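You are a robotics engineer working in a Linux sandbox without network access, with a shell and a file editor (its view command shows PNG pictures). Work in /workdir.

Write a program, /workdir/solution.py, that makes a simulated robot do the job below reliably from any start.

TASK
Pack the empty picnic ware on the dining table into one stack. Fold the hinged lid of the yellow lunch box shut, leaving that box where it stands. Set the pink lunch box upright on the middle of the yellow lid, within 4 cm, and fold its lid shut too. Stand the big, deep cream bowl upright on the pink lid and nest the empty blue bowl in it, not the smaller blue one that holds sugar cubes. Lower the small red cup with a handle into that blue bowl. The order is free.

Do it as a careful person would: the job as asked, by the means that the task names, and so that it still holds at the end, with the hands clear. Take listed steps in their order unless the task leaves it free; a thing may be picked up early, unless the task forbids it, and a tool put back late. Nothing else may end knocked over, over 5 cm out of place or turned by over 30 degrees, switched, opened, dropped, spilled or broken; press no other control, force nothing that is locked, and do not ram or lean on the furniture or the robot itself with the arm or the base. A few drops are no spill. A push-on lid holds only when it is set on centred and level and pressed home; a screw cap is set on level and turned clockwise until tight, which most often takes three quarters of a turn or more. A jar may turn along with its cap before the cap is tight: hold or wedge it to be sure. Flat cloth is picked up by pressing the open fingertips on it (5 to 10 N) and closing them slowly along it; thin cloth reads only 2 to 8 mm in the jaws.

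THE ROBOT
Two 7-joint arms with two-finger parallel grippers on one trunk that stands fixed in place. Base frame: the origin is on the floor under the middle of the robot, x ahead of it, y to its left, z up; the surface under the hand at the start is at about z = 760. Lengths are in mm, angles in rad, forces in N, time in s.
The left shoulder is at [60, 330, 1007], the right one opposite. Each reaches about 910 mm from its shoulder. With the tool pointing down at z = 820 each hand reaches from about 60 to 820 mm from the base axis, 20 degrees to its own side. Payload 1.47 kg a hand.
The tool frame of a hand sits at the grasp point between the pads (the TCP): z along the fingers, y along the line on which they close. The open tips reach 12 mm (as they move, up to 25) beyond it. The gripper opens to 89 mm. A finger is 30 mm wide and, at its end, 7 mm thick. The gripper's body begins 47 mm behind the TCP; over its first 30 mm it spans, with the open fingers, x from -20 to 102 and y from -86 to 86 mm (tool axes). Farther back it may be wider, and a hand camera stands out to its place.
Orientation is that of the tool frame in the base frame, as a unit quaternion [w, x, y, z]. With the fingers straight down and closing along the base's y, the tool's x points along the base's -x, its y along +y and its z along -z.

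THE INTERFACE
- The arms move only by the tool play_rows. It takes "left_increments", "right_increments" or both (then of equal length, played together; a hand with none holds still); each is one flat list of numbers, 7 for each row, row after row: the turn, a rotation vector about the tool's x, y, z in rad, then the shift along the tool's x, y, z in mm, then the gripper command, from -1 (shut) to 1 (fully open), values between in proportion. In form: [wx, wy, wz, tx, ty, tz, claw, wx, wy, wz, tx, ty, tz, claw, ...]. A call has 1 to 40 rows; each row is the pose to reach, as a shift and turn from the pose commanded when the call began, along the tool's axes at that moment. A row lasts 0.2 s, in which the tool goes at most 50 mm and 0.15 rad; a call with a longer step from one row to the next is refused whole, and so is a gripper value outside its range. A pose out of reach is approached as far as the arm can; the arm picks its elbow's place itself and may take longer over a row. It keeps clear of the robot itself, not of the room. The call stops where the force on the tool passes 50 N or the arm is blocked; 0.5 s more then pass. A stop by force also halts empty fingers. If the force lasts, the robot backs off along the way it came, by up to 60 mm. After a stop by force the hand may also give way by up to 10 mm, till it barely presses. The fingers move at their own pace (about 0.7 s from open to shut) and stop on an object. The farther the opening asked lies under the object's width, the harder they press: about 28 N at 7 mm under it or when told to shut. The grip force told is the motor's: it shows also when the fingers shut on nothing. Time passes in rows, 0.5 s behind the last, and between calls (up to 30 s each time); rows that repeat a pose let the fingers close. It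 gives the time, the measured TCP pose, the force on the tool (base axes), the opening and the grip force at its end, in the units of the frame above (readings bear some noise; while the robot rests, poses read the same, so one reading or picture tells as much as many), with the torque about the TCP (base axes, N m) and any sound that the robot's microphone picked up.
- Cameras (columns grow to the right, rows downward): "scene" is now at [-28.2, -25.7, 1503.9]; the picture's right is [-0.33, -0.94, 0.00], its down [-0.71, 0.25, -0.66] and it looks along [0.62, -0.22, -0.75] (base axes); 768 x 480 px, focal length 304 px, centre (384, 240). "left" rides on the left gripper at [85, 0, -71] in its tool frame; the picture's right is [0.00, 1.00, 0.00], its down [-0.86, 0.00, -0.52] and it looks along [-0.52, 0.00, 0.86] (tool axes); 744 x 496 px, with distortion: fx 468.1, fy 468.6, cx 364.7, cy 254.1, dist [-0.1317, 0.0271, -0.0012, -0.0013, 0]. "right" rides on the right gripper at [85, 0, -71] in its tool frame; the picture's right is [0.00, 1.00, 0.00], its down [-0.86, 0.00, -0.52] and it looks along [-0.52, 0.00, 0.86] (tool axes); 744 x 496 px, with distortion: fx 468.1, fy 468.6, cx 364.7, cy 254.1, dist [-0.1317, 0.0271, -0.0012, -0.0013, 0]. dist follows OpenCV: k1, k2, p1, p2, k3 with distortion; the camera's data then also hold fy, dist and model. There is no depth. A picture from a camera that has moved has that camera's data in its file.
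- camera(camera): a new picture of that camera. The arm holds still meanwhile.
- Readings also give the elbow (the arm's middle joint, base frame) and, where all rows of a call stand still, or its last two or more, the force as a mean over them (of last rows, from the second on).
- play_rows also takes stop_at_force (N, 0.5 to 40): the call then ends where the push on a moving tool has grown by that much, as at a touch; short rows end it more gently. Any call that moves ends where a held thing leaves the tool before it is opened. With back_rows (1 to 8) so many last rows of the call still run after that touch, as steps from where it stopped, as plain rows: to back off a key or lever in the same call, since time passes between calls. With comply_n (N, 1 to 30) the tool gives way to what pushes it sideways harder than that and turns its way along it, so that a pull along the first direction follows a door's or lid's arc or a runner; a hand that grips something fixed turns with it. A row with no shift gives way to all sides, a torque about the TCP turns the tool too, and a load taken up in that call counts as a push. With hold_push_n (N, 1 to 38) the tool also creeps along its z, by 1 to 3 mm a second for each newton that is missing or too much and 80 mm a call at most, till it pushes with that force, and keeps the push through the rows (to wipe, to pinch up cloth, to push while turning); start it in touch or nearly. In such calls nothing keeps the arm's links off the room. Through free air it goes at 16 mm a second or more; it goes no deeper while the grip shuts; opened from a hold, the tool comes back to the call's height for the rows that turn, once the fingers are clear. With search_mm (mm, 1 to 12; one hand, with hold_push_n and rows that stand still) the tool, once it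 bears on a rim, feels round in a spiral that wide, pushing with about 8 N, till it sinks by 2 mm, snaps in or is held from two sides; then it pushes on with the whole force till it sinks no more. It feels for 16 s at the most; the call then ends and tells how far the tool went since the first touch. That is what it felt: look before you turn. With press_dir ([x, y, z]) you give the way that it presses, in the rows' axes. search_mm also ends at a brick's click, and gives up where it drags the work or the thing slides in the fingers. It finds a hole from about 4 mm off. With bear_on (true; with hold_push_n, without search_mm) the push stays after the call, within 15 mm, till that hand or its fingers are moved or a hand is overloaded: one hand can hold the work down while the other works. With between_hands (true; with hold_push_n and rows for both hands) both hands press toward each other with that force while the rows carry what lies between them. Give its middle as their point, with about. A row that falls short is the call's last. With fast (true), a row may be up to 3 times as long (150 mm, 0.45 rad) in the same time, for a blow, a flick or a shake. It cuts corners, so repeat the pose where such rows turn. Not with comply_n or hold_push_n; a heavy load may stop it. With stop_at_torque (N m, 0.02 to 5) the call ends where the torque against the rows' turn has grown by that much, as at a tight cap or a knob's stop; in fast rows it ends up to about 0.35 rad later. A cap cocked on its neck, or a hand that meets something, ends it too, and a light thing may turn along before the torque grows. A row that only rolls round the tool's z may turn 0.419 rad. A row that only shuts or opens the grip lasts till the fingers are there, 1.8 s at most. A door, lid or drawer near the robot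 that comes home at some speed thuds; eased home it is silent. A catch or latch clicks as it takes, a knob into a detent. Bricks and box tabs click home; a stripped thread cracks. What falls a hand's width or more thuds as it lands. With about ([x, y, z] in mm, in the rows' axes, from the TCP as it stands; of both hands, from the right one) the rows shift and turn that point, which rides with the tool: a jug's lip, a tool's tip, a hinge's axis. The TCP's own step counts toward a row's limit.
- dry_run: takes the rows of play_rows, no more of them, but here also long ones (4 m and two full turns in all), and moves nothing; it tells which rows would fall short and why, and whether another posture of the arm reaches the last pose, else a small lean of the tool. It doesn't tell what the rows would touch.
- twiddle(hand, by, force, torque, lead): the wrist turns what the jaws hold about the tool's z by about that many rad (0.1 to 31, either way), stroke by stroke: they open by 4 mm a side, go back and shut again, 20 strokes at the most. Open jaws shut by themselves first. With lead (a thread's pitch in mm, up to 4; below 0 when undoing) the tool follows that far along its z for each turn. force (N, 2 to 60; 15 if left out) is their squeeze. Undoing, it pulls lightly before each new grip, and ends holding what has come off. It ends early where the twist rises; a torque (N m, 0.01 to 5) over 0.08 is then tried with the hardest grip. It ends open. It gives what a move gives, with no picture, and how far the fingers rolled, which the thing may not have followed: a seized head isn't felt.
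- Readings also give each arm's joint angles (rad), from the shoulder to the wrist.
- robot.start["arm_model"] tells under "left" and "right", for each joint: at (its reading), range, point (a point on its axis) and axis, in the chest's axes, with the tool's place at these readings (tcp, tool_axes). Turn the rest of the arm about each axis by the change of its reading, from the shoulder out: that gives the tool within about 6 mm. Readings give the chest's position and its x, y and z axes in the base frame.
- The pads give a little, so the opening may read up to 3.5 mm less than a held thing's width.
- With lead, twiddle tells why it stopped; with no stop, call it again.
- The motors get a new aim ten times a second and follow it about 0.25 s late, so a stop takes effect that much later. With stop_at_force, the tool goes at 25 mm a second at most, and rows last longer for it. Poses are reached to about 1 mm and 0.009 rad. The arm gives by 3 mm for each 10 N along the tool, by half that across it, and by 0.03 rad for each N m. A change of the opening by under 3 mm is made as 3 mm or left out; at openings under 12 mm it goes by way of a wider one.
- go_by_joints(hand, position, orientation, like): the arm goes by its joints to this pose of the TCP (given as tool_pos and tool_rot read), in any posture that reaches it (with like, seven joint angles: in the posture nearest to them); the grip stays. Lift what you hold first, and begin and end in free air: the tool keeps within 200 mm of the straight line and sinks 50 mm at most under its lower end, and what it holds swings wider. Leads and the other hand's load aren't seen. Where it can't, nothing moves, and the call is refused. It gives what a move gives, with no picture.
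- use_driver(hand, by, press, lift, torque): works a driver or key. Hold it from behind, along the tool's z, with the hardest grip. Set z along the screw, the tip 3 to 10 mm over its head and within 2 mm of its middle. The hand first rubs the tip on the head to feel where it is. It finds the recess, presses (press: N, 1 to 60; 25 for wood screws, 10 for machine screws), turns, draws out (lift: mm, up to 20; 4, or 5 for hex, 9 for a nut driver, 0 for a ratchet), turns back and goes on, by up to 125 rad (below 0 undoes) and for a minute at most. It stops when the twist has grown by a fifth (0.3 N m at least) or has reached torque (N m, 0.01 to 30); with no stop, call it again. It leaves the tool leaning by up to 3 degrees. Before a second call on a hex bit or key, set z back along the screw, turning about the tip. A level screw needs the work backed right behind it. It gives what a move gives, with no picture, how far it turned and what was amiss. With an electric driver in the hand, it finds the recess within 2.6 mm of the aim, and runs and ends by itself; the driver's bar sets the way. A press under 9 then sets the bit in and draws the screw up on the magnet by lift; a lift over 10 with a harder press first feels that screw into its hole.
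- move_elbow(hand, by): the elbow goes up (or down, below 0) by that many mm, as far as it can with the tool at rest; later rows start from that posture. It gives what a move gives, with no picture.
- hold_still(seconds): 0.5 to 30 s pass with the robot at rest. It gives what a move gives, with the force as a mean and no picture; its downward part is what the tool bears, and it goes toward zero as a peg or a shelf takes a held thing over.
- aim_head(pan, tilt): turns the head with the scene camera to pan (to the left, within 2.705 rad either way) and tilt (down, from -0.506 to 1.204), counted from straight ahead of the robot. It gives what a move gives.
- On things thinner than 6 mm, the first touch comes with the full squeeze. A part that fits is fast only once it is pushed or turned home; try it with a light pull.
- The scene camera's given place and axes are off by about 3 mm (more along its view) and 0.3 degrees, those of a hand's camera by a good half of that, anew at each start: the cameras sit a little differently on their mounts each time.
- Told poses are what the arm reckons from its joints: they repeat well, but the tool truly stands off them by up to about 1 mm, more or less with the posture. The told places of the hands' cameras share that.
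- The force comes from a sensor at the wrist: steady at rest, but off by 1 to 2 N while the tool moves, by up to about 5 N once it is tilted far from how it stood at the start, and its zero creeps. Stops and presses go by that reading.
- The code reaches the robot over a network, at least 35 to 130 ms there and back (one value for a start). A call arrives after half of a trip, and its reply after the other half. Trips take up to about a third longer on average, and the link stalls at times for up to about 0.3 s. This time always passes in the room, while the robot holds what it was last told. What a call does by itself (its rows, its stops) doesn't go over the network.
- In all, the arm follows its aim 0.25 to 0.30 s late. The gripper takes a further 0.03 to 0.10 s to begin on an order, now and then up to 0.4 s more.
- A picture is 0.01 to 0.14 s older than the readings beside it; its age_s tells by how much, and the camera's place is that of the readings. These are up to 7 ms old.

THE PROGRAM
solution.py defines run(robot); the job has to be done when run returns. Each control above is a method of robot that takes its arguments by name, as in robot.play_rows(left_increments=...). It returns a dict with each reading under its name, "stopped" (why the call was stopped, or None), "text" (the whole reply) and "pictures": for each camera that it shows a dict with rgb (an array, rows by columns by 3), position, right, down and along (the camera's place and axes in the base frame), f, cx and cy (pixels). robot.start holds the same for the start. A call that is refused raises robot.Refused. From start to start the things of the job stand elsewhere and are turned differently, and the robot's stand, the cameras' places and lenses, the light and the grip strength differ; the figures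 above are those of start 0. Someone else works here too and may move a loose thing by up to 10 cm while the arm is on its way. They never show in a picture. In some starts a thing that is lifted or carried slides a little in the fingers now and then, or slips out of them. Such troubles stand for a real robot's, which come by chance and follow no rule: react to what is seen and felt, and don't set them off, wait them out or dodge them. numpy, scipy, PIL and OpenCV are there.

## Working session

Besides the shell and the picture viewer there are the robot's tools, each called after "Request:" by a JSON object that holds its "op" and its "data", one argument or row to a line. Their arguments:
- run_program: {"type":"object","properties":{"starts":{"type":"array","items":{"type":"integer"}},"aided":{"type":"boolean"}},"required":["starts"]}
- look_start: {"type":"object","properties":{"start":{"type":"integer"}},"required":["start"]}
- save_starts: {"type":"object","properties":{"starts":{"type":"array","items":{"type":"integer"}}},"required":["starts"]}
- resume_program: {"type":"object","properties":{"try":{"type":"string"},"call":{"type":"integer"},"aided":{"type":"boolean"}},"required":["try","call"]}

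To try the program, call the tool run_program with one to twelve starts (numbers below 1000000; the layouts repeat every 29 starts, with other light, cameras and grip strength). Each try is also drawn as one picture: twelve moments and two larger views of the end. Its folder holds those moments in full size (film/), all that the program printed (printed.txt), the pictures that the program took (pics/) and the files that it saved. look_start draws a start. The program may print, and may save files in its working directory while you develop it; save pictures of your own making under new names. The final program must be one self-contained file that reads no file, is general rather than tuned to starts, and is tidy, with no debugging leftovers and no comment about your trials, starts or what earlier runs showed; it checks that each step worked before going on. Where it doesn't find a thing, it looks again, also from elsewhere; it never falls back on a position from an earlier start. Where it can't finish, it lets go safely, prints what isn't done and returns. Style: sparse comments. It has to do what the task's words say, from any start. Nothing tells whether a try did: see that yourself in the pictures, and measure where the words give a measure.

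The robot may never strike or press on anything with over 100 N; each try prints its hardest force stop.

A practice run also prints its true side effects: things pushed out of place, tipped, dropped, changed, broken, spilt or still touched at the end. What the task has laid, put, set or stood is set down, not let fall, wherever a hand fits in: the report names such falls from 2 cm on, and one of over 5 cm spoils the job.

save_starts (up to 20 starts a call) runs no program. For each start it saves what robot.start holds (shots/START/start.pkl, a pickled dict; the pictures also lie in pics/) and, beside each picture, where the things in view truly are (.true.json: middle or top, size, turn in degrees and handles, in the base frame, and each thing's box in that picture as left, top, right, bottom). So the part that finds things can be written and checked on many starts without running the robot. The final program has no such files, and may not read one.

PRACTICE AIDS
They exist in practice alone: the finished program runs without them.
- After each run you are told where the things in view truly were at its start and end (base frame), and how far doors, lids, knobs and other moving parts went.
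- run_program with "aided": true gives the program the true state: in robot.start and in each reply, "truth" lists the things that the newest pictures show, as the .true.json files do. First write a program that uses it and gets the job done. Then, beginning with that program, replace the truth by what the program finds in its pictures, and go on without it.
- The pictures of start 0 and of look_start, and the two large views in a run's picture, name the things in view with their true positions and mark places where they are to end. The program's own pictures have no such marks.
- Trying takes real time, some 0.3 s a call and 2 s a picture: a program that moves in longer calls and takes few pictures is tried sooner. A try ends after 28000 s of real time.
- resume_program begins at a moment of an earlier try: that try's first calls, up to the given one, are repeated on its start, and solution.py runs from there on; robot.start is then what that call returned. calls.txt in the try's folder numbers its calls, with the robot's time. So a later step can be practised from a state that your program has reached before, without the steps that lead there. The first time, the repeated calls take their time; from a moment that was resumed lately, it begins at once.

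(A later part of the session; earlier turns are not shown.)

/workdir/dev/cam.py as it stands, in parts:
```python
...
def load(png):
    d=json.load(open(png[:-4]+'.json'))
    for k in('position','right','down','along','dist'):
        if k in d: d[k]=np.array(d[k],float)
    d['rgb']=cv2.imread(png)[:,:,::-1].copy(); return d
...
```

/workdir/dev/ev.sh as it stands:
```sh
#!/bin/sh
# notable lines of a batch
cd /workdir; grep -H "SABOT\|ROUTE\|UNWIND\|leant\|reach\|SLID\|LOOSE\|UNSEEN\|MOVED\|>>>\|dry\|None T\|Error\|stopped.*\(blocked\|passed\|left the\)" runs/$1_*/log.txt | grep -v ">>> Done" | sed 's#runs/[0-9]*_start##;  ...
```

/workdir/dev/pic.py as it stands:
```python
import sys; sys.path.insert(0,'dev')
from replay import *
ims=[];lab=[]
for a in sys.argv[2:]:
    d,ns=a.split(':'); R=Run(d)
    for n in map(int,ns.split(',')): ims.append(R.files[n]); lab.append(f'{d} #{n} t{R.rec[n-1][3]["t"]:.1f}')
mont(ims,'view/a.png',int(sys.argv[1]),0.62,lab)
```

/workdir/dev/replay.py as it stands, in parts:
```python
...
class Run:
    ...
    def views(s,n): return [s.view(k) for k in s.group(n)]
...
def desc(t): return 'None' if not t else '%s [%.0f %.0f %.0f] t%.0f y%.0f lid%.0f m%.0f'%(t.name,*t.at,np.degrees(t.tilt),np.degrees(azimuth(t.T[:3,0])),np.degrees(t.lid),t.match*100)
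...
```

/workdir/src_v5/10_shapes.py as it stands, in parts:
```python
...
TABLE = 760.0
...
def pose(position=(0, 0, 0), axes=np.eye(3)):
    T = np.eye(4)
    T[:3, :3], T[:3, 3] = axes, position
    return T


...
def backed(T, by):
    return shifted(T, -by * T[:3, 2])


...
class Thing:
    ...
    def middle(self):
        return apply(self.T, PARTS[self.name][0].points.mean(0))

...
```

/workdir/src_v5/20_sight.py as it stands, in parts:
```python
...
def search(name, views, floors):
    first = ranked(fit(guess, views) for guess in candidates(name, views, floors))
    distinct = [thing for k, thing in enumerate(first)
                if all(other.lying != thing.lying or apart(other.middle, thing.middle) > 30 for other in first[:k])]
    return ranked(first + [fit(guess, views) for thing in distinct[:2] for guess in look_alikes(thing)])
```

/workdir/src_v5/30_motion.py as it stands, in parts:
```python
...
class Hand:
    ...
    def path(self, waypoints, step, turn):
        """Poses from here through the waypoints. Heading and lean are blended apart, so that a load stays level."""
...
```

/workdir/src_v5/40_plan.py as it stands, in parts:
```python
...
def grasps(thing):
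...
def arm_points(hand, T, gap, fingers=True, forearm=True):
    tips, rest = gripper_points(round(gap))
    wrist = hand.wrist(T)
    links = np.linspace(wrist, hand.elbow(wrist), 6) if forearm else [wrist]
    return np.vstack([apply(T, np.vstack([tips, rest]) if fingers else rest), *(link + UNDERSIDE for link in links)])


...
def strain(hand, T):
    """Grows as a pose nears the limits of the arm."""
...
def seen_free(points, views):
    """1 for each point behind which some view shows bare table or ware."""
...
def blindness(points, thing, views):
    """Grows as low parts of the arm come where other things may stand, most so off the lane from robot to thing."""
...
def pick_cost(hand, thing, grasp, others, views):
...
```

Request:
{"op": "run_program", "data": {
  "starts": [94,95,96,97,98,99,100,101,102,103,104,105]
}}

```text
start 94: the program ran to its end; ended at 239 s after 141 calls; force stops 0; side effects: none; picture: runs/033_start94/film.png
truly, at the start (base frame, mm): lunch box lid middle [328.0, -150.0, 870.0], turned to 105.0 degrees (shut 0.0, open 105.0); lunch box middle [361.0, 316.0, 781.0], turned -19.0 degrees; second lunch box lid middle [398.0, 422.0, 870.0], turned to 105.0 degrees (shut 0.0, open 105.0); mixing bowl middle [649.0, -266.0, 795.0], turned -76.0 degrees; soup bowl middle [715.0, 137.0, 791.0], turned -95.0 degrees; coffee cup middle [706.0, 317.0, 788.0], turned -174.0 degrees; lunch box middle [440.0, -150.0, 781.0], turned 90.0 degrees
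truly, at the end (base frame, mm): lunch box lid middle [443.0, -150.0, 827.0], turned to -0.0 degrees (shut 0.0, open 105.0); lunch box middle [440.0, -145.0, 856.0], turned 90.0 degrees; second lunch box lid middle [443.0, -145.0, 901.0], turned to -0.0 degrees (shut 0.0, open 105.0); mixing bowl middle [439.0, -140.0, 944.0], turned -74.0 degrees; soup bowl middle [437.0, -139.0, 944.0], turned -141.0 degrees; coffee cup middle [430.0, -136.0, 947.0], turned 161.0 degrees; nutcracker lever middle [630.0, 578.0, 939.0], turned to 0.0 degrees (shut 0.0, open 60.0)
truly, parts that move: lunch box lid turns from 0 (shut) to 105 (open) degrees: 105 at the start, -0 to 105 on the way, -0 at the end; second lunch box lid turns from 0 (shut) to 105 (open) degrees: 105 at the start, -0 to 105 on the way, -0 at the end; nutcracker lever turns from 0 (shut) to 60 (open) degrees: 0 at the start, 0 to 0 on the way, 0 at the end; music box lid turns from 0 (shut) to 100 (open) degrees: -0 at the start, -0 to -0 on the way, -0 at the end; coffee mill crank turns from 0 (shut) to 360 (open) degrees: 0 at the start, 0 to 0 on the way, 0 at the end; music box crank turns from 0 (shut) to 360 (open) degrees: 0 at the start, 0 to 0 on the way, 0 at the end; metronome weight slides from 0 (shut) to 90 (open) mm: 45 at the start, 45 to 45 on the way, 45 at the end; soda stand head slides from 0 (shut) to 150 (open) mm: 0 at the start, 0 to 0 on the way, 0 at the end
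Done.

start 95: the program ran to its end; ended at 247 s after 145 calls; force stops 0; side effects: none; picture: runs/033_start95/film.png
truly, at the start (base frame, mm): lunch box lid middle [328.0, -150.0, 870.0], turned to 105.0 degrees (shut 0.0, open 105.0); lunch box middle [436.0, 178.0, 781.0], turned -83.0 degrees; second lunch box lid middle [547.0, 192.0, 870.0], turned to 105.0 degrees (shut 0.0, open 105.0); mixing bowl middle [642.0, -207.0, 795.0], turned -89.0 degrees; soup bowl middle [648.0, 86.0, 791.0], turned 160.0 degrees; coffee cup middle [719.0, 273.0, 788.0], turned 139.0 degrees
truly, at the end (base frame, mm): lunch box lid middle [442.0, -150.0, 827.0], turned to -0.0 degrees (shut 0.0, open 105.0); lunch box middle [437.0, -151.0, 856.0], turned 90.0 degrees; second lunch box lid middle [439.0, -151.0, 901.0], turned to -0.0 degrees (shut 0.0, open 105.0); mixing bowl middle [435.0, -152.0, 944.0], turned -105.0 degrees; soup bowl middle [432.0, -153.0, 944.0], turned 161.0 degrees; coffee cup middle [425.0, -147.0, 947.0], turned 140.0 degrees; nutcracker lever middle [630.0, 578.0, 939.0], turned to 0.0 degrees (shut 0.0, open 60.0)
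truly, parts that move: lunch box lid turns from 0 (shut) to 105 (open) degrees: 105 at the start, -0 to 105 on the way, -0 at the end; second lunch box lid turns from 0 (shut) to 105 (open) degrees: 105 at the start, -0 to 105 on the way, -0 at the end; nutcracker lever turns from 0 (shut) to 60 (open) degrees: 0 at the start, 0 to 0 on the way, 0 at the end; music box lid turns from 0 (shut) to 100 (open) degrees: -0 at the start, -0 to -0 on the way, -0 at the end; coffee mill crank turns from 0 (shut) to 360 (open) degrees: 0 at the start, 0 to 0 on the way, 0 at the end; soda stand head slides from 0 (shut) to 150 (open) mm: 0 at the start, 0 to 0 on the way, 0 at the end; music box crank turns from 0 (shut) to 360 (open) degrees: 0 at the start, 0 to 0 on the way, 0 at the end
Done.

start 96: the program ran to its end; ended at 237 s after 142 calls; force stops 0; side effects: none; picture: runs/033_start96/film.png
truly, at the start (base frame, mm): lunch box lid middle [328.0, -200.0, 870.0], turned to 105.0 degrees (shut 0.0, open 105.0); lunch box middle [390.0, 28.0, 781.0], turned -176.0 degrees; second lunch box lid middle [397.0, -77.0, 874.0], turned to 99.3 degrees (shut 0.0, open 105.0); mixing bowl middle [631.0, -248.0, 795.0], turned -8.0 degrees; soup bowl middle [634.0, -8.0, 791.0], turned -116.0 degrees; coffee cup middle [719.0, 172.0, 788.0], turned 16.0 degrees
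truly, at the end (base frame, mm): lunch box lid middle [443.0, -200.0, 827.0], turned to -0.0 degrees (shut 0.0, open 105.0); lunch box middle [438.0, -192.0, 856.0], turned 90.0 degrees; second lunch box lid middle [441.0, -192.0, 901.0], turned to -0.0 degrees (shut 0.0, open 105.0); mixing bowl middle [435.0, -193.0, 944.0], turned -8.0 degrees; soup bowl middle [433.0, -193.0, 944.0], turned -96.0 degrees; coffee cup middle [436.0, -197.0, 947.0], turned -38.0 degrees; nutcracker lever middle [630.0, 529.0, 939.0], turned to 0.0 degrees (shut 0.0, open 60.0)
truly, parts that move: lunch box lid turns from 0 (shut) to 105 (open) degrees: 105 at the start, -0 to 105 on the way, -0 at the end; second lunch box lid turns from 0 (shut) to 105 (open) degrees: 99.3 at the start, -0 to 105 on the way, -0 at the end; nutcracker lever turns from 0 (shut) to 60 (open) degrees: 0 at the start, 0 to 0 on the way, 0 at the end; music box lid turns from 0 (shut) to 100 (open) degrees: -0 at the start, -0 to -0 on the way, -0 at the end; coffee mill crank turns from 0 (shut) to 360 (open) degrees: 0 at the start, 0 to 0 on the way, 0 at the end; music box crank turns from 0 (shut) to 360 (open) degrees: 0 at the start, 0 to 0 on the way, 0 at the end; soda stand head slides from 0 (shut) to 150 (open) mm: 0 at the start, 0 to 0 on the way, 0 at the end; soda siphon stand gas button slides from 0 (shut) to 6 (open) mm: -0 at the start, -0 to -0 on the way, -0 at the end
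Done.

start 97: the program ran to its end; ended at 225 s after 139 calls; force stops 0; side effects: none; picture: runs/033_start97/film.png
truly, at the start (base frame, mm): lunch box lid middle [378.0, -100.0, 870.0], turned to 105.0 degrees (shut 0.0, open 105.0); lunch box middle [398.0, 160.0, 781.0], turned 79.0 degrees; second lunch box lid middle [288.0, 181.0, 870.0], turned to 105.0 degrees (shut 0.0, open 105.0); mixing bowl middle [682.0, -214.0, 795.0], turned -173.0 degrees; soup bowl middle [697.0, 125.0, 791.0], turned 59.0 degrees; coffee cup middle [797.0, 410.0, 788.0], turned 163.0 degrees
truly, at the end (base frame, mm): lunch box lid middle [493.0, -100.0, 827.0], turned to -0.0 degrees (shut 0.0, open 105.0); lunch box middle [494.0, -94.0, 856.0], turned 91.0 degrees; second lunch box lid middle [497.0, -94.0, 901.0], turned to -0.0 degrees (shut 0.0, open 105.0); mixing bowl middle [498.0, -92.0, 944.0], turned -171.0 degrees; soup bowl middle [496.0, -90.0, 944.0], turned 34.0 degrees; coffee cup middle [490.0, -85.0, 947.0], turned 141.0 degrees
truly, parts that move: lunch box lid turns from 0 (shut) to 105 (open) degrees: 105 at the start, -0 to 105 on the way, -0 at the end; second lunch box lid turns from 0 (shut) to 105 (open) degrees: 105 at the start, -0 to 105 on the way, -0 at the end; music box lid turns from 0 (shut) to 100 (open) degrees: -0 at the start, -0 to -0 on the way, -0 at the end; coffee mill crank turns from 0 (shut) to 360 (open) degrees: 0 at the start, 0 to 0 on the way, 0 at the end; nutcracker lever turns from 0 (shut) to 60 (open) degrees: 0 at the start, 0 to 0 on the way, 0 at the end; music box crank turns from 0 (shut) to 360 (open) degrees: 0 at the start, 0 to 0 on the way, 0 at the end; metronome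 weight slides from 0 (shut) to 90 (open) mm: 45 at the start, 45 to 45 on the way, 45 at the end; soda stand head slides from 0 (shut) to 150 (open) mm: 0 at the start, 0 to 0 on the way, 0 at the end
Done.

start 98: the program ran to its end; ended at 249 s after 146 calls; force stops 0; side effects: none; picture: runs/033_start98/film.png
truly, at the start (base frame, mm): lunch box lid middle [278.0, -100.0, 870.0], turned to 105.0 degrees (shut 0.0, open 105.0); lunch box middle [324.0, 167.0, 781.0], turned 114.0 degrees; second lunch box lid middle [222.0, 122.0, 870.0], turned to 105.0 degrees (shut 0.0, open 105.0); mixing bowl middle [599.0, -224.0, 795.0], turned 13.0 degrees; soup bowl middle [642.0, 115.0, 791.0], turned 34.0 degrees; coffee cup middle [681.0, 308.0, 788.0], turned -55.0 degrees; lunch box middle [390.0, -100.0, 781.0], turned 90.0 degrees
truly, at the end (base frame, mm): lunch box lid middle [393.0, -100.0, 827.0], turned to -0.0 degrees (shut 0.0, open 105.0); lunch box middle [391.0, -98.0, 856.0], turned 91.0 degrees; second lunch box lid middle [394.0, -98.0, 901.0], turned to -0.0 degrees (shut 0.0, open 105.0); mixing bowl middle [392.0, -98.0, 944.0], turned 37.0 degrees; soup bowl middle [391.0, -97.0, 944.0], turned -3.0 degrees; coffee cup middle [396.0, -104.0, 947.0], turned -60.0 degrees; nutcracker lever middle [580.0, 628.0, 939.0], turned to 0.0 degrees (shut 0.0, open 60.0); music box lid middle [568.0, -430.0, 840.0], turned to -0.0 degrees (shut 0.0, open 100.0)
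truly, parts that move: lunch box lid turns from 0 (shut) to 105 (open) degrees: 105 at the start, -0 to 105 on the way, -0 at the end; second lunch box lid turns from 0 (shut) to 105 (open) degrees: 105 at the start, -0 to 105 on the way, -0 at the end; nutcracker lever turns from 0 (shut) to 60 (open) degrees: 0 at the start, 0 to 0 on the way, 0 at the end; music box lid turns from 0 (shut) to 100 (open) degrees: -0 at the start, -0 to -0 on the way, -0 at the end; coffee mill crank turns from 0 (shut) to 360 (open) degrees: 0 at the start, 0 to 0 on the way, 0 at the end; music box crank turns from 0 (shut) to 360 (open) degrees: 0 at the start, 0 to 0 on the way, 0 at the end; soda stand head slides from 0 (shut) to 150 (open) mm: 0 at the start, 0 to 0 on the way, 0 at the end; soda siphon stand gas button slides from 0 (shut) to 6 (open) mm: -0 at the start, -0 to -0 on the way, -0 at the end
Done.

start 99: the program ran to its end; ended at 266 s after 159 calls; force stops 0; side effects: none; picture: runs/033_start99/film.png
truly, at the start (base frame, mm): lunch box lid middle [278.0, -200.0, 870.0], turned to 105.0 degrees (shut 0.0, open 105.0); lunch box middle [345.0, 127.0, 781.0], turned 154.0 degrees; second lunch box lid middle [296.0, 26.0, 870.0], turned to 105.0 degrees (shut 0.0, open 105.0); mixing bowl middle [578.0, -210.0, 795.0], turned 83.0 degrees; soup bowl middle [636.0, 19.0, 791.0], turned -48.0 degrees; coffee cup middle [676.0, 200.0, 788.0], turned 121.0 degrees
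truly, at the end (base frame, mm): lunch box lid middle [393.0, -200.0, 827.0], turned to -0.0 degrees (shut 0.0, open 105.0); lunch box middle [389.0, -199.0, 856.0], turned 90.0 degrees; second lunch box lid middle [392.0, -199.0, 901.0], turned to -0.0 degrees (shut 0.0, open 105.0); mixing bowl middle [385.0, -202.0, 944.0], turned 81.0 degrees; soup bowl middle [380.0, -203.0, 944.0], turned -48.0 degrees; coffee cup middle [377.0, -196.0, 947.0], turned 122.0 degrees; nutcracker lever middle [580.0, 529.0, 939.0], turned to 0.0 degrees (shut 0.0, open 60.0); music box lid middle [568.0, -530.0, 840.0], turned to -0.0 degrees (shut 0.0, open 100.0)
truly, parts that move: lunch box lid turns from 0 (shut) to 105 (open) degrees: 105 at the start, -0 to 105 on the way, -0 at the end; second lunch box lid turns from 0 (shut) to 105 (open) degrees: 105 at the start, 0 to 105 on the way, -0 at the end; nutcracker lever turns from 0 (shut) to 60 (open) degrees: 0 at the start, 0 to 0 on the way, 0 at the end; music box lid turns from 0 (shut) to 100 (open) degrees: -0 at the start, -0 to -0 on the way, -0 at the end; coffee mill crank turns from 0 (shut) to 360 (open) degrees: 0 at the start, 0 to 0 on the way, 0 at the end; music box crank turns from 0 (shut) to 360 (open) degrees: 0 at the start, 0 to 0 on the way, 0 at the end; soda stand head slides from 0 (shut) to 150 (open) mm: 0 at the start, 0 to 0 on the way, 0 at the end; soda siphon stand gas button slides from 0 (shut) to 6 (open) mm: -0 at the start, -0 to -0 on the way, -0 at the end
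set the pink box on the yellow one: pink slipped out
Done.

start 100: the program ran to its end; ended at 352 s after 203 calls; force stops 0; side effects: none; picture: runs/033_start100/film.png
truly, at the start (base frame, mm): lunch box lid middle [328.0, -150.0, 870.0], turned to 105.0 degrees (shut 0.0, open 105.0); lunch box middle [447.0, 245.0, 781.0], turned -108.0 degrees; second lunch box lid middle [554.0, 211.0, 870.0], turned to 105.0 degrees (shut 0.0, open 105.0); mixing bowl middle [643.0, -124.0, 795.0], turned 0.0 degrees; soup bowl middle [675.0, 102.0, 791.0], turned -179.0 degrees; coffee cup middle [652.0, 307.0, 788.0], turned -26.0 degrees; lunch box middle [440.0, -150.0, 781.0], turned 90.0 degrees
truly, at the end (base frame, mm): lunch box lid middle [443.0, -150.0, 827.0], turned to -0.0 degrees (shut 0.0, open 105.0); lunch box middle [440.0, -151.0, 856.0], turned 88.0 degrees; second lunch box lid middle [443.0, -152.0, 901.0], turned to -0.0 degrees (shut 0.0, open 105.0); mixing bowl middle [442.0, -153.0, 944.0], turned -23.0 degrees; soup bowl middle [438.0, -155.0, 944.0], turned -178.0 degrees; coffee cup middle [583.0, 305.0, 788.0], turned -48.0 degrees; nutcracker lever middle [631.0, 580.0, 939.0], turned to 0.1 degrees (shut 0.0, open 60.0)
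truly, parts that move: lunch box lid turns from 0 (shut) to 105 (open) degrees: 105 at the start, -0 to 105 on the way, -0 at the end; second lunch box lid turns from 0 (shut) to 105 (open) degrees: 105 at the start, -0 to 105 on the way, -0 at the end; nutcracker lever turns from 0 (shut) to 60 (open) degrees: 0 at the start, 0 to 0.1 on the way, 0.1 at the end; music box lid turns from 0 (shut) to 100 (open) degrees: -0 at the start, -0 to -0 on the way, -0 at the end; coffee mill crank turns from 0 (shut) to 360 (open) degrees: 0 at the start, 0 to 0 on the way, 0 at the end; music box crank turns from 0 (shut) to 360 (open) degrees: 0 at the start, 0 to 0 on the way, 0 at the end; soda stand head slides from 0 (shut) to 150 (open) mm: 0 at the start, 0 to 0 on the way, 0 at the end; soda siphon stand gas button slides from 0 (shut) to 6 (open) mm: -0 at the start, -0 to -0 on the way, -0 at the end
set the pink box on the yellow one: pink slid in the fingers
lower the cup into the blue bowl: cup isn't where it seemed to be
lower the cup into the blue bowl: the left hand didn't get through: stopped in row 19 (left hand): the arm was blocked (hand on something outside); the commanded pose is now the measured one
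lower the cup into the blue bowl: no hand can take cup
lower the cup into the blue bowl: no hand can take cup
lower the cup into the blue bowl: no hand can take cup
lower the cup into the blue bowl: no hand can take cup
lower the cup into the blue bowl: no hand can take cup
lower the cup into the blue bowl: no hand can take cup
Not done: lower the cup into the blue bowl

start 101: the program ran to its end; ended at 247 s after 144 calls; force stops 0; side effects: none; picture: runs/033_start101/film.png
truly, at the start (base frame, mm): lunch box lid middle [378.0, -150.0, 870.0], turned to 105.0 degrees (shut 0.0, open 105.0); lunch box middle [445.0, 264.0, 781.0], turned -154.0 degrees; second lunch box lid middle [494.0, 164.0, 870.0], turned to 105.0 degrees (shut 0.0, open 105.0); mixing bowl middle [670.0, -182.0, 795.0], turned 92.0 degrees; soup bowl middle [681.0, 6.0, 791.0], turned 82.0 degrees; coffee cup middle [769.0, 196.0, 788.0], turned 167.0 degrees
truly, at the end (base frame, mm): lunch box lid middle [493.0, -150.0, 827.0], turned to -0.0 degrees (shut 0.0, open 105.0); lunch box middle [490.0, -149.0, 856.0], turned 90.0 degrees; second lunch box lid middle [493.0, -149.0, 901.0], turned to -0.0 degrees (shut 0.0, open 105.0); mixing bowl middle [489.0, -152.0, 944.0], turned 72.0 degrees; soup bowl middle [487.0, -152.0, 944.0], turned 101.0 degrees; coffee cup middle [479.0, -148.0, 947.0], turned 143.0 degrees
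truly, parts that move: lunch box lid turns from 0 (shut) to 105 (open) degrees: 105 at the start, -0 to 105 on the way, -0 at the end; second lunch box lid turns from 0 (shut) to 105 (open) degrees: 105 at the start, -0 to 105 on the way, -0 at the end; music box lid turns from 0 (shut) to 100 (open) degrees: -0 at the start, -0 to -0 on the way, -0 at the end; coffee mill crank turns from 0 (shut) to 360 (open) degrees: 0 at the start, 0 to 0 on the way, 0 at the end; music box crank turns from 0 (shut) to 360 (open) degrees: 0 at the start, 0 to 0 on the way, 0 at the end; soda stand head slides from 0 (shut) to 150 (open) mm: 0 at the start, 0 to 0 on the way, 0 at the end; nutcracker lever turns from 0 (shut) to 60 (open) degrees: 0 at the start, 0 to 0 on the way, 0 at the end
Done.

start 102: the program ran to its end; ended at 249 s after 141 calls; force stops 0; side effects: none; picture: runs/033_start102/film.png
truly, at the start (base frame, mm): lunch box lid middle [278.0, -150.0, 870.0], turned to 105.0 degrees (shut 0.0, open 105.0); lunch box middle [323.0, 320.0, 781.0], turned -59.0 degrees; second lunch box lid middle [418.0, 378.0, 870.0], turned to 105.0 degrees (shut 0.0, open 105.0); mixing bowl middle [577.0, -252.0, 795.0], turned 179.0 degrees; soup bowl middle [590.0, 11.0, 791.0], turned 102.0 degrees; coffee cup middle [605.0, 234.0, 788.0], turned -136.0 degrees; lunch box middle [390.0, -150.0, 781.0], turned 90.0 degrees
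truly, at the end (base frame, mm): lunch box lid middle [393.0, -150.0, 827.0], turned to -0.0 degrees (shut 0.0, open 105.0); lunch box middle [391.0, -146.0, 856.0], turned 90.0 degrees; second lunch box lid middle [393.0, -145.0, 901.0], turned to -0.0 degrees (shut 0.0, open 105.0); mixing bowl middle [393.0, -139.0, 944.0], turned 174.0 degrees; soup bowl middle [389.0, -138.0, 944.0], turned 122.0 degrees; coffee cup middle [385.0, -146.0, 947.0], turned -120.0 degrees; nutcracker lever middle [580.0, 578.0, 939.0], turned to 0.0 degrees (shut 0.0, open 60.0); music box lid middle [568.0, -480.0, 840.0], turned to -0.0 degrees (shut 0.0, open 100.0)
truly, parts that move: lunch box lid turns from 0 (shut) to 105 (open) degrees: 105 at the start, -0 to 105 on the way, -0 at the end; second lunch box lid turns from 0 (shut) to 105 (open) degrees: 105 at the start, -0 to 105 on the way, -0 at the end; nutcracker lever turns from 0 (shut) to 60 (open) degrees: 0 at the start, 0 to 0 on the way, 0 at the end; music box lid turns from 0 (shut) to 100 (open) degrees: -0 at the start, -0 to -0 on the way, -0 at the end; coffee mill crank turns from 0 (shut) to 360 (open) degrees: 0 at the start, 0 to 0 on the way, 0 at the end; music box crank turns from 0 (shut) to 360 (open) degrees: 0 at the start, 0 to 0 on the way, 0 at the end; metronome weight slides from 0 (shut) to 90 (open) mm: 45 at the start, 45 to 45 on the way, 45 at the end; soda stand head slides from 0 (shut) to 150 (open) mm: 0 at the start, 0 to 0 on the way, 0 at the end
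Done.

start 103: the program ran to its end; ended at 251 s after 141 calls; force stops 0; side effects: none; picture: runs/033_start103/film.png
truly, at the start (base frame, mm): lunch box lid middle [278.0, -150.0, 870.0], turned to 105.0 degrees (shut 0.0, open 105.0); lunch box middle [362.0, 136.0, 781.0], turned -160.0 degrees; second lunch box lid middle [400.0, 31.0, 870.0], turned to 105.0 degrees (shut 0.0, open 105.0); mixing bowl middle [587.0, -258.0, 795.0], turned -113.0 degrees; soup bowl middle [582.0, 38.0, 791.0], turned -176.0 degrees; coffee cup middle [675.0, 254.0, 788.0], turned -151.0 degrees
truly, at the end (base frame, mm): lunch box lid middle [393.0, -151.0, 827.0], turned to -0.0 degrees (shut 0.0, open 105.0); lunch box middle [391.0, -146.0, 856.0], turned 89.0 degrees; second lunch box lid middle [394.0, -146.0, 901.0], turned to -0.0 degrees (shut 0.0, open 105.0); mixing bowl middle [393.0, -142.0, 944.0], turned -95.0 degrees; soup bowl middle [392.0, -139.0, 944.0], turned 162.0 degrees; coffee cup middle [384.0, -139.0, 947.0], turned 180.0 degrees; nutcracker lever middle [580.0, 578.0, 939.0], turned to 0.0 degrees (shut 0.0, open 60.0); music box lid middle [568.0, -480.0, 840.0], turned to -0.0 degrees (shut 0.0, open 100.0)
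truly, parts that move: lunch box lid turns from 0 (shut) to 105 (open) degrees: 105 at the start, -0 to 105 on the way, -0 at the end; second lunch box lid turns from 0 (shut) to 105 (open) degrees: 105 at the start, -0 to 105 on the way, -0 at the end; nutcracker lever turns from 0 (shut) to 60 (open) degrees: 0 at the start, 0 to 0 on the way, 0 at the end; music box lid turns from 0 (shut) to 100 (open) degrees: -0 at the start, -0 to -0 on the way, -0 at the end; coffee mill crank turns from 0 (shut) to 360 (open) degrees: 0 at the start, 0 to 0 on the way, 0 at the end; music box crank turns from 0 (shut) to 360 (open) degrees: 0 at the start, 0 to 0 on the way, 0 at the end; metronome weight slides from 0 (shut) to 90 (open) mm: 45 at the start, 45 to 45 on the way, 45 at the end; soda stand head slides from 0 (shut) to 150 (open) mm: 0 at the start, 0 to 0 on the way, 0 at the end
Done.

start 104: the program ran to its end; ended at 231 s after 141 calls; force stops 0; side effects: none; picture: runs/033_start104/film.png
truly, at the start (base frame, mm): lunch box lid middle [378.0, -150.0, 870.0], turned to 105.0 degrees (shut 0.0, open 105.0); lunch box middle [402.0, 139.0, 781.0], turned -153.0 degrees; second lunch box lid middle [453.0, 40.0, 870.0], turned to 105.0 degrees (shut 0.0, open 105.0); mixing bowl middle [689.0, -268.0, 795.0], turned 58.0 degrees; soup bowl middle [651.0, 13.0, 791.0], turned 91.0 degrees; coffee cup middle [725.0, 212.0, 788.0], turned -129.0 degrees; lunch box middle [490.0, -150.0, 781.0], turned 90.0 degrees
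truly, at the end (base frame, mm): lunch box lid middle [493.0, -150.0, 827.0], turned to -0.0 degrees (shut 0.0, open 105.0); lunch box middle [487.0, -146.0, 856.0], turned 90.0 degrees; second lunch box lid middle [489.0, -146.0, 901.0], turned to -0.0 degrees (shut 0.0, open 105.0); mixing bowl middle [486.0, -146.0, 944.0], turned 55.0 degrees; soup bowl middle [483.0, -146.0, 944.0], turned 105.0 degrees; coffee cup middle [474.0, -143.0, 947.0], turned 162.0 degrees
truly, parts that move: lunch box lid turns from 0 (shut) to 105 (open) degrees: 105 at the start, -0 to 105 on the way, -0 at the end; second lunch box lid turns from 0 (shut) to 105 (open) degrees: 105 at the start, -0 to 105 on the way, -0 at the end; music box lid turns from 0 (shut) to 100 (open) degrees: -0 at the start, -0 to -0 on the way, -0 at the end; coffee mill crank turns from 0 (shut) to 360 (open) degrees: 0 at the start, 0 to 0 on the way, 0 at the end; music box crank turns from 0 (shut) to 360 (open) degrees: 0 at the start, 0 to 0 on the way, 0 at the end; soda stand head slides from 0 (shut) to 150 (open) mm: 0 at the start, 0 to 0 on the way, 0 at the end; soda siphon stand gas button slides from 0 (shut) to 6 (open) mm: -0 at the start, -0 to -0 on the way, -0 at the end; nutcracker lever turns from 0 (shut) to 60 (open) degrees: 0 at the start, 0 to 0 on the way, 0 at the end
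Done.

start 105: the program ran to its end; ended at 241 s after 139 calls; force stops 0; side effects: none; picture: runs/033_start105/film.png
truly, at the start (base frame, mm): lunch box lid middle [328.0, -150.0, 870.0], turned to 105.0 degrees (shut 0.0, open 105.0); lunch box middle [375.0, 297.0, 781.0], turned -18.0 degrees; second lunch box lid middle [409.0, 403.0, 870.0], turned to 105.0 degrees (shut 0.0, open 105.0); mixing bowl middle [632.0, -238.0, 795.0], turned -19.0 degrees; soup bowl middle [622.0, 28.0, 791.0], turned -22.0 degrees; coffee cup middle [660.0, 216.0, 788.0], turned 67.0 degrees
truly, at the end (base frame, mm): lunch box lid middle [443.0, -150.0, 827.0], turned to -0.0 degrees (shut 0.0, open 105.0); lunch box middle [438.0, -146.0, 856.0], turned 90.0 degrees; second lunch box lid middle [441.0, -146.0, 901.0], turned to -0.0 degrees (shut 0.0, open 105.0); mixing bowl middle [438.0, -146.0, 944.0], turned -23.0 degrees; soup bowl middle [435.0, -143.0, 944.0], turned -23.0 degrees; coffee cup middle [433.0, -136.0, 947.0], turned 100.0 degrees; nutcracker lever middle [630.0, 578.0, 939.0], turned to 0.0 degrees (shut 0.0, open 60.0)
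truly, parts that move: lunch box lid turns from 0 (shut) to 105 (open) degrees: 105 at the start, -0 to 105 on the way, -0 at the end; second lunch box lid turns from 0 (shut) to 105 (open) degrees: 105 at the start, -0 to 105 on the way, -0 at the end; nutcracker lever turns from 0 (shut) to 60 (open) degrees: 0 at the start, 0 to 0 on the way, 0 at the end; music box lid turns from 0 (shut) to 100 (open) degrees: -0 at the start, -0 to -0 on the way, -0 at the end; coffee mill crank turns from 0 (shut) to 360 (open) degrees: 0 at the start, 0 to 0 on the way, 0 at the end; music box crank turns from 0 (shut) to 360 (open) degrees: 0 at the start, 0 to 0 on the way, 0 at the end; soda stand head slides from 0 (shut) to 150 (open) mm: 0 at the start, 0 to 0 on the way, 0 at the end; soda siphon stand gas button slides from 0 (shut) to 6 (open) mm: -0 at the start, -0 to -0 on the way, -0 at the end
Done.
```

```bash
cd /workdir && dev/ev.sh 033 | grep -v "cream None" | uniq | head -30; echo; grep -n "" runs/033_start100/log.txt | sed -n '/PLAN cup/,$p' | head -46 | cut -c1-220; grep "see.*cup" runs/033_start100/log.txt | head -8
```

```text
100: held #32 pink[447 248 797] t3 y163 lid99 m75  LOOSE
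100:   #33 t76 r n8 [436 140 828] F[-0.2, 0.1, 0.0] g0.0 stop=4.0 stopped in row 1 (right hand): the held thing left the tool; 
100:>>> set the pink box on the yellow one: pink slid in the fingers
100:>>> lower the cup into the blue bowl: cup isn't where it seemed to be
100:   #151 t280 l n19 [582 382 906] F[-0.8, 0.5, 1.8] g72.2  the left wrist leant on something, up to 12 N | stops so far: 1 | stopped in row 19 (left hand): the arm was blocked (hand on so
100:>>> lower the cup into the blue bowl: the left hand didn't get through: stopped in row 19 (left hand): the arm was blocked (hand on something outside); 
100:>>> lower the cup into the blue bowl: no hand can take cup
100:>>> Not done: lower the cup into the blue bowl
98: near #62 cream[634 -167 796] t0 m94  MOVED
99:   #32 t76 r n14 [427 58 898] F[-0.3, 0.5, 0.0] g0.0  stopped in row 4 (right hand): the held thing left the tool; 
99:>>> set the pink box on the yellow one: pink slipped out

135:PLAN cup left at [634 310 807] z [ 0.23 -0.11 -0.97] x [ 0.87 -0.43  0.26] cost 2.0 to [430 -152 964] z [ 0.2  -0.17 -0.97] cost 5.1
136:   #134 t245 l n28 [608 322 913] F[-0.1, -0.3, 0.3] g80.0  
137: near #135 cup[653 307 787] t0 y-26 m99  
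138:   #136 t247 l n5 [624 322 850] F[0.3, -0.3, 0.2] g80.0  
139: see #138 cup None 
140:>>> lower the cup into the blue bowl: cup isn't where it seemed to be
141:   #139 t256 l n30 [311 500 1192] F[0.2, -0.2, 0.7] g80.0  
142: see #142 blue[438 -158 943] t0 m88 
143: see #142 cup None 
144:   #143 t261 l n11 [470 259 1169] F[-0.1, 0.0, -0.2] g80.0  
145: see #145 cup[496 -149 788] t0 y108 m47 
146:   #146 t266 l n11 [310 501 1190] F[0.2, -0.3, 0.9] g80.0  
147:   #147 t269 r n11 [470 -260 1169] F[-0.2, -0.1, 0.2] g16.0  
148: see #149 cup[585 295 781] t82 y-34 m66 
149:PLAN cup left at [578 326 802] z [-0.09 -0.56 -0.82] x [ 0.66  0.59 -0.47] cost 36.0 to [459 107 811] z [ 0.75  0.24 -0.62] cost 14.9
150:   #150 t275 r n11 [310 -501 1190] F[0.1, 0.6, -0.1] g16.0  
151:   #151 t280 l n19 [582 382 906] F[-0.8, 0.5, 1.8] g72.2  the left wrist leant on something, up to 12 N | stops so far: 1 | stopped in row 19 (left hand): the arm was blocked (hand on something outside); the commande
152:>>> lower the cup into the blue bowl: the left hand didn't get through: stopped in row 19 (left hand): the arm was blocked (hand on something outside); the commanded pose is now the measured one
153:   #152 t284 l n18 [310 500 1191] F[-0.2, -0.5, 0.9] g72.2  stops so far: 1
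154: see #155 blue[438 -158 943] t0 m88 
155: see #155 cup[582 300 781] t82 y-35 m53 
156:   #156 t290 l n11 [470 260 1170] F[-0.2, 0.2, 0.2] g72.2  stops so far: 1
157: see #158 cup[493 -148 788] t0 y115 m66 
158:>>> lower the cup into the blue bowl: no hand can take cup
159:   #159 t295 l n11 [309 500 1191] F[0.1, -0.3, 1.0] g72.2  stops so far: 1
160: see #162 blue[438 -158 943] t0 m88 
161: see #162 cup None 
162:   #163 t301 l n11 [470 259 1170] F[-0.5, 0.0, 0.1] g72.2  stops so far: 1
163: see #165 cup[496 -150 788] t0 y105 m69 
164:>>> lower the cup into the blue bowl: no hand can take cup
165:   #166 t307 l n11 [310 500 1191] F[-0.2, -0.7, 1.2] g72.2  stops so far: 1
166: see #169 blue[438 -158 943] t0 m88 
167: see #169 cup None 
168:   #170 t313 l n11 [471 260 1170] F[-0.1, 0.3, 0.2] g72.2  stops so far: 1
169: see #172 cup[494 -149 788] t0 y111 m66 
170:>>> lower the cup into the blue bowl: no hand can take cup
171:   #173 t318 l n11 [310 500 1191] F[-0.1, -0.1, 0.9] g72.2  stops so far: 1
172: see #176 blue[439 -158 943] t0 m88 
173: see #176 cup None 
174:   #177 t324 l n11 [470 259 1170] F[0.2, 0.1, -0.1] g72.2  stops so far: 1
175: see #179 cup[495 -150 788] t0 y108 m68 
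176:>>> lower the cup into the blue bowl: no hand can take cup
177:   #180 t329 l n11 [310 501 1190] F[0.1, -0.5, 1.0] g72.2  stops so far: 1
178: see #183 blue[438 -158 943] t0 m88 
179: see #183 cup None 
180:   #184 t335 l n11 [469 259 1170] F[0.2, -0.1, -0.2] g72.2  stops so far: 1
 see #8 cup[652 300 787] t0 y-29 m70 
 see #21 cup[651 301 787] t0 y-27 m68 
 see #41 cup[652 301 787] t0 y-28 m67 
 see #70 cup[653 300 787] t0 y-27 m85 
 see #83 cup[653 300 787] t0 y-26 m87 
 see #108 cup[653 300 787] t0 y-26 m85 
 see #133 cup[653 300 787] t0 y-26 m85 
 see #138 cup None 
```

View /workdir/runs/033_start100/film.png

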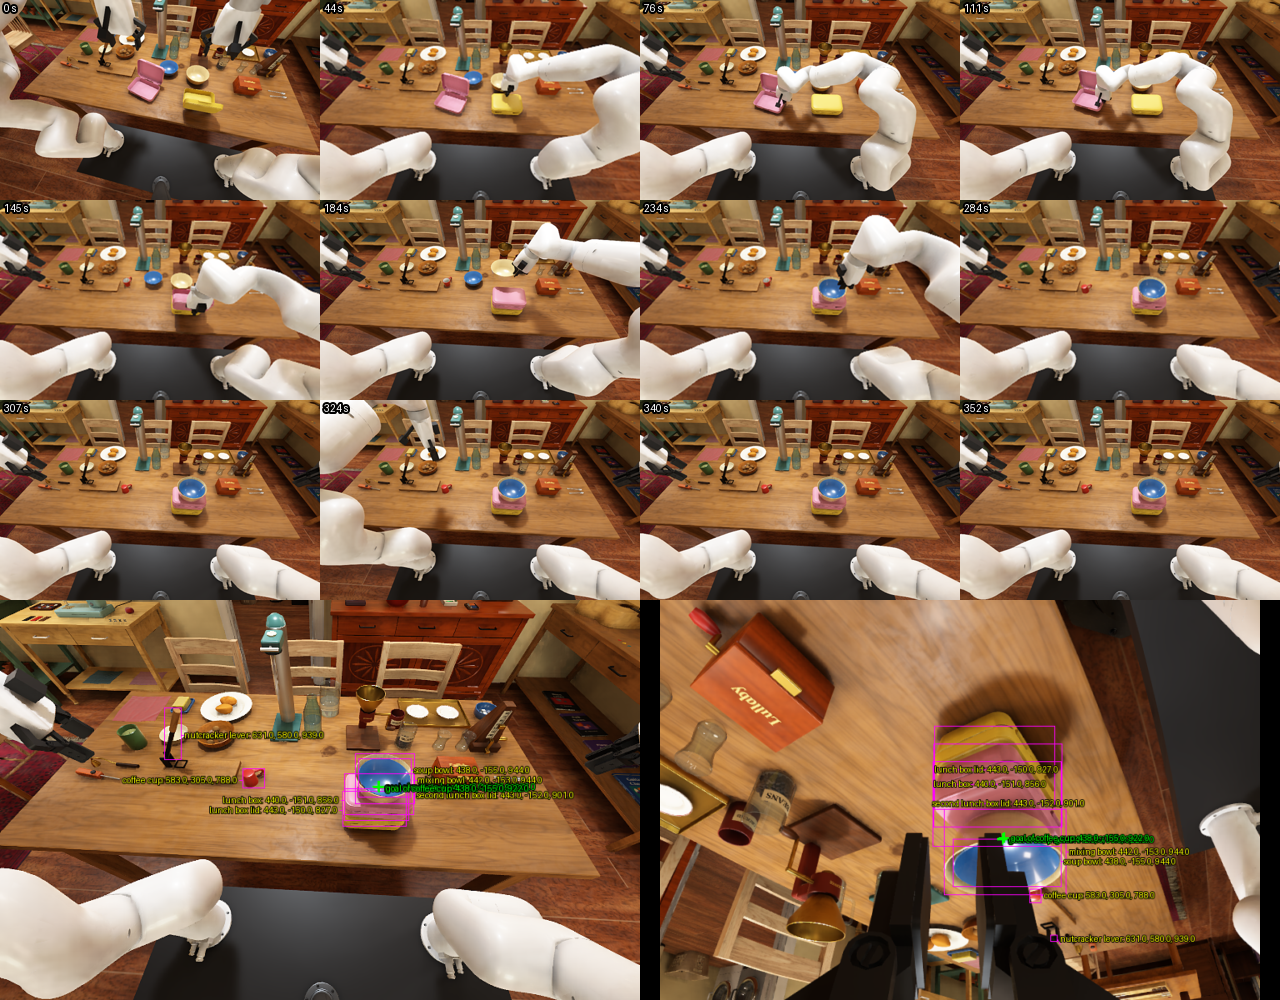

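```bash
cd /workdir && python3 dev/pic.py 3 033_start100:135,137,138,141,144,157
```

```text
(no output)
```

View /workdir/view/a.png

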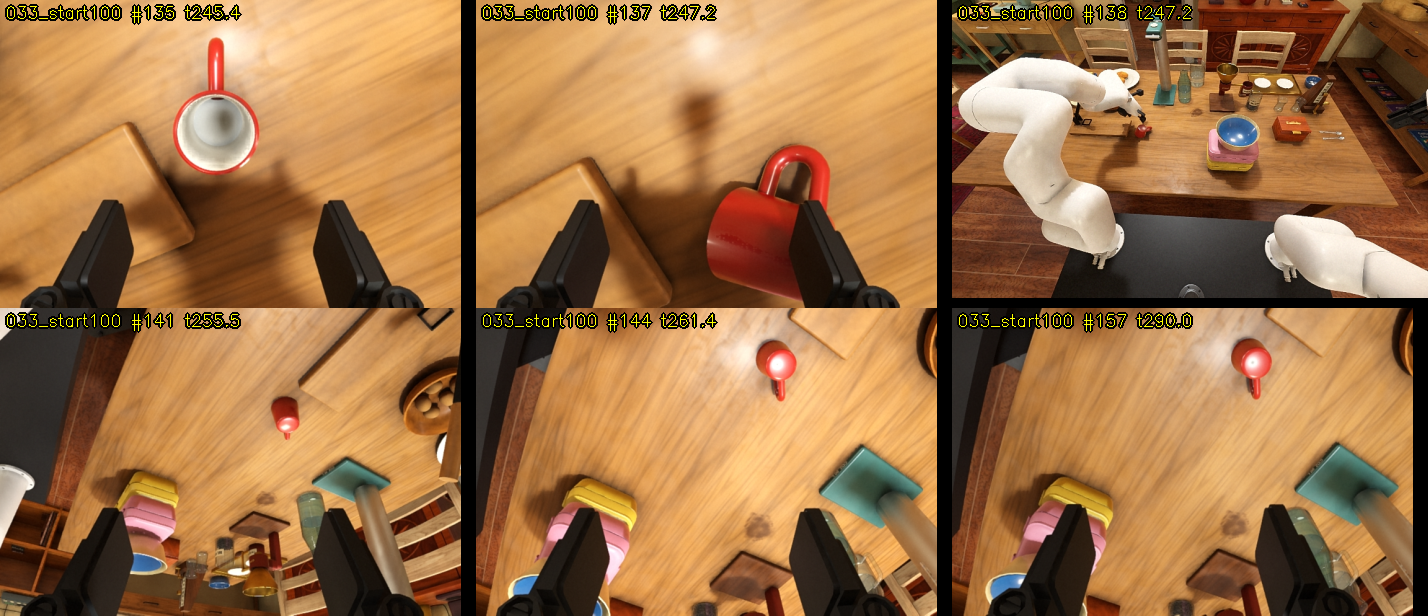

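```bash
cd /workdir && cat dev/t12.py; cat > dev/t16.py <<'E'
import sys; sys.path.insert(0,'dev')
from replay import *
R=Run('033_start100'); V=R.views(142); h=R.rig.hands[0]
cup=Thing('cup',pose([0,0,0]))
V2=R.views(149); c=search('cup',V2,[(TABLE*Z,900)])[0]; print(desc(c))
O=[Thing('yellow',pose([440,-150,760])),Thing('pink',pose([440,-151,834])),Thing('cream',pose([440,-153,908])),Thing('blue',pose([438,-155,913]))]
rows=[]
for hand in R.rig.hands:
  for g in grasps(c):
    T=c.T@g.T; way=[backed(T,b) for b in(0,55,110)]
    front=np.vstack([arm_points(hand,t,g.opening,forearm=False) for t in way])
    low=front[front[:,2]<TABLE+280]; doubt=1-seen_free(low,V); lane=np.linspace(0.4,1,12)[:,None]*c.middle[:2]
    astray=np.linalg.norm(low[:,None,:2]-lane,axis=2).min(1)-90
    rows.append((pick_cost(hand,c,g,O,V),hand.name,np.round(T[:3,2],2),round(strain(hand,T)),round(blindness(front,c,V),1),round(astray.max()),np.round(low[np.argmax(astray)])))
for r in sorted(rows,key=lambda r:r[0])[:14]: print('%.0f'%r[0],*r[1:])
print(R.rec[150][3]['left_tool_rot'],R.rec[150][3]['left_elbow'])
E
python3 dev/t16.py
```

```text
import sys,os; os.environ['OMP_NUM_THREADS']=os.environ['OPENBLAS_NUM_THREADS']='1'; sys.path.insert(0,'dev')
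from replay import *
import re
from multiprocessing import Pool
cv2.setNumThreads(1)
Hand.reaches=lambda *a:True
def one(d):
    R=Run(d); s=int(d.split('start')[1]); th=start_truth(s%29); L=open(d+'/log.txt').read()
    n=int(re.findall(r'see #(\d+) cup',L[:L.index('PLAN cup')])[-1])
    job=Job.__new__(Job); job.overview=R.views(n); job.rig=R.rig; job.hands=R.rig.hands
    t=[t for t in R.rec[n-1][3]['truth']+R.rec[n-3][3]['truth'] if t['name']=='soup bowl'][0]
    W={'yellow':Thing('yellow',pose(np.array(t['centre'])*FLAT+TABLE*Z))}
    for a,b in zip(STACK[:3],STACK[1:4]): W[b]=Thing(b,goals(b,W[a])[0])
    job.things=W; r=np.random.default_rng(s); out=[]
    for i in range(6):
        while True:
            at=th['cup']['p']*FLAT+heading(r.uniform(0,6.28))*r.uniform(80,120)
            cup=Thing('cup',pose(at,rot(r.uniform(0,6.28)*Z)@CUP_LYING[r.integers(2)]),match=.9).resting_on(TABLE)
            if clearance(cup.points()+5*Z,job.others('cup'))>3 and seen_free(cup.middle*FLAT+circle(55,TABLE,12),job.overview).mean()>.9: break
        job.set_aside=set(); W['cup']=cup; s_=''; worst=0
        for step in range(4):
            try: hand,grasp,place,onto=job.plan('cup','blue')
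            except Trouble: s_+=' NONE'; break
            c=pick_cost(hand,W['cup'],grasp,job.others('cup'),job.overview); p=put_cost(hand,'cup',grasp,place,job.others('cup'))
            W['cup']=replace(cup,T=place); job.set_aside.add('cup'); worst=max(worst,c)
            s_+=' %s%s%.0f+%.0f'%(hand.name[0],('e' if grasp.cost==15 else '')+('B' if onto else 'L' if W['cup'].lying else 'U'),c,p)
            if onto: break
        else: s_+=' NONE'
        out.append((worst,'%d [%.0f %.0f]@%.0f h%.0f%s'%(s,*cup.middle[:2],np.degrees(azimuth(cup.T[:3,2])),np.degrees(azimuth(cup.T[:3,0])),s_)))
    return out
if __name__=='__main__':
    ds=[d for d in sorted(glob.glob('runs/02[26]_*'))]
    with Pool(2) as P: A=sum(P.map(one,ds),[])
    print(len(A),'none',sum('NONE' in a for _,a in A),'costly',sum(w>60 for w,_ in A))
    print('\n'.join(a for w,a in A if 'NONE' in a or w>60 or 'eL' in a))
cup [557 281 780] t81 y-26 lid0 m55
13 left [ 0.33  0.37 -0.87] 1 0.0 14 [572. 193. 972.]
13 left [ 0.33  0.37 -0.87] 1 0.0 14 [572. 193. 972.]
15 left [ 0.21 -0.12 -0.97] 1 0.0 51 [ 408.  381. 1023.]
16 left [ 0.43  0.31 -0.85] 1 0.0 5 [357. 300. 985.]
16 left [ 0.43  0.31 -0.85] 1 0.0 5 [357. 300. 985.]
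16 left [ 0.21 -0.12 -0.97] 1 0.0 51 [ 408.  381. 1023.]
16 left [ 0.22  0.15 -0.96] 1 0.0 3 [ 405.  325. 1020.]
16 left [ 0.22  0.15 -0.96] 1 0.0 6 [596. 403. 882.]
17 left [ 0.1  -0.06 -0.99] 1 0.0 30 [ 594.  429. 1004.]
18 left [ 0.1  -0.06 -0.99] 1 0.0 29 [ 434.  369. 1036.]
18 left [ 0.33  0.09 -0.94] 1 0.0 28 [ 380.  339. 1006.]
18 left [ 0.33  0.09 -0.94] 1 0.0 28 [ 380.  339. 1006.]
18 left [ 0.32 -0.19 -0.93] 1 0.0 78 [ 384.  398. 1017.]
19 left [ 0.08  0.14 -0.99] 1 0.0 31 [ 641.  210. 1004.]
[0.25, 0.875, 0.382, -0.158] [231.9, 360.9, 1248.2]
```

```bash
cd /workdir && python3 - <<'E'
import json,glob
seen={}
for f in glob.glob('shots/13/pics/*.true.json'):
    j=json.load(open(f)); L=j if isinstance(j,list) else j.get('things',[])
    for t in L: seen[t['name']]=t
for n,t in seen.items(): print(n,{k:v for k,v in t.items() if k in('centre','size','top','pivot')})
E
python3 dev/pic.py 2 033_start100:140,142
```

```text
lunch box lid {'centre': [328.0, -150.0, 870.0], 'pivot': [369.0, -150.0, 804.0]}
lunch box {'centre': [440.0, -150.0, 781.0], 'size': [210.0, 138.0, 43.0]}
second lunch box lid {'centre': [554.0, 211.0, 870.0], 'pivot': [515.0, 224.0, 804.0]}
mixing bowl {'centre': [643.0, -124.0, 795.0], 'size': [170.0, 166.0, 71.0]}
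soup bowl {'centre': [675.0, 102.0, 791.0], 'size': [150.0, 146.0, 61.0]}
coffee cup {'centre': [652.0, 307.0, 788.0], 'size': [95.0, 57.0, 55.0]}
```

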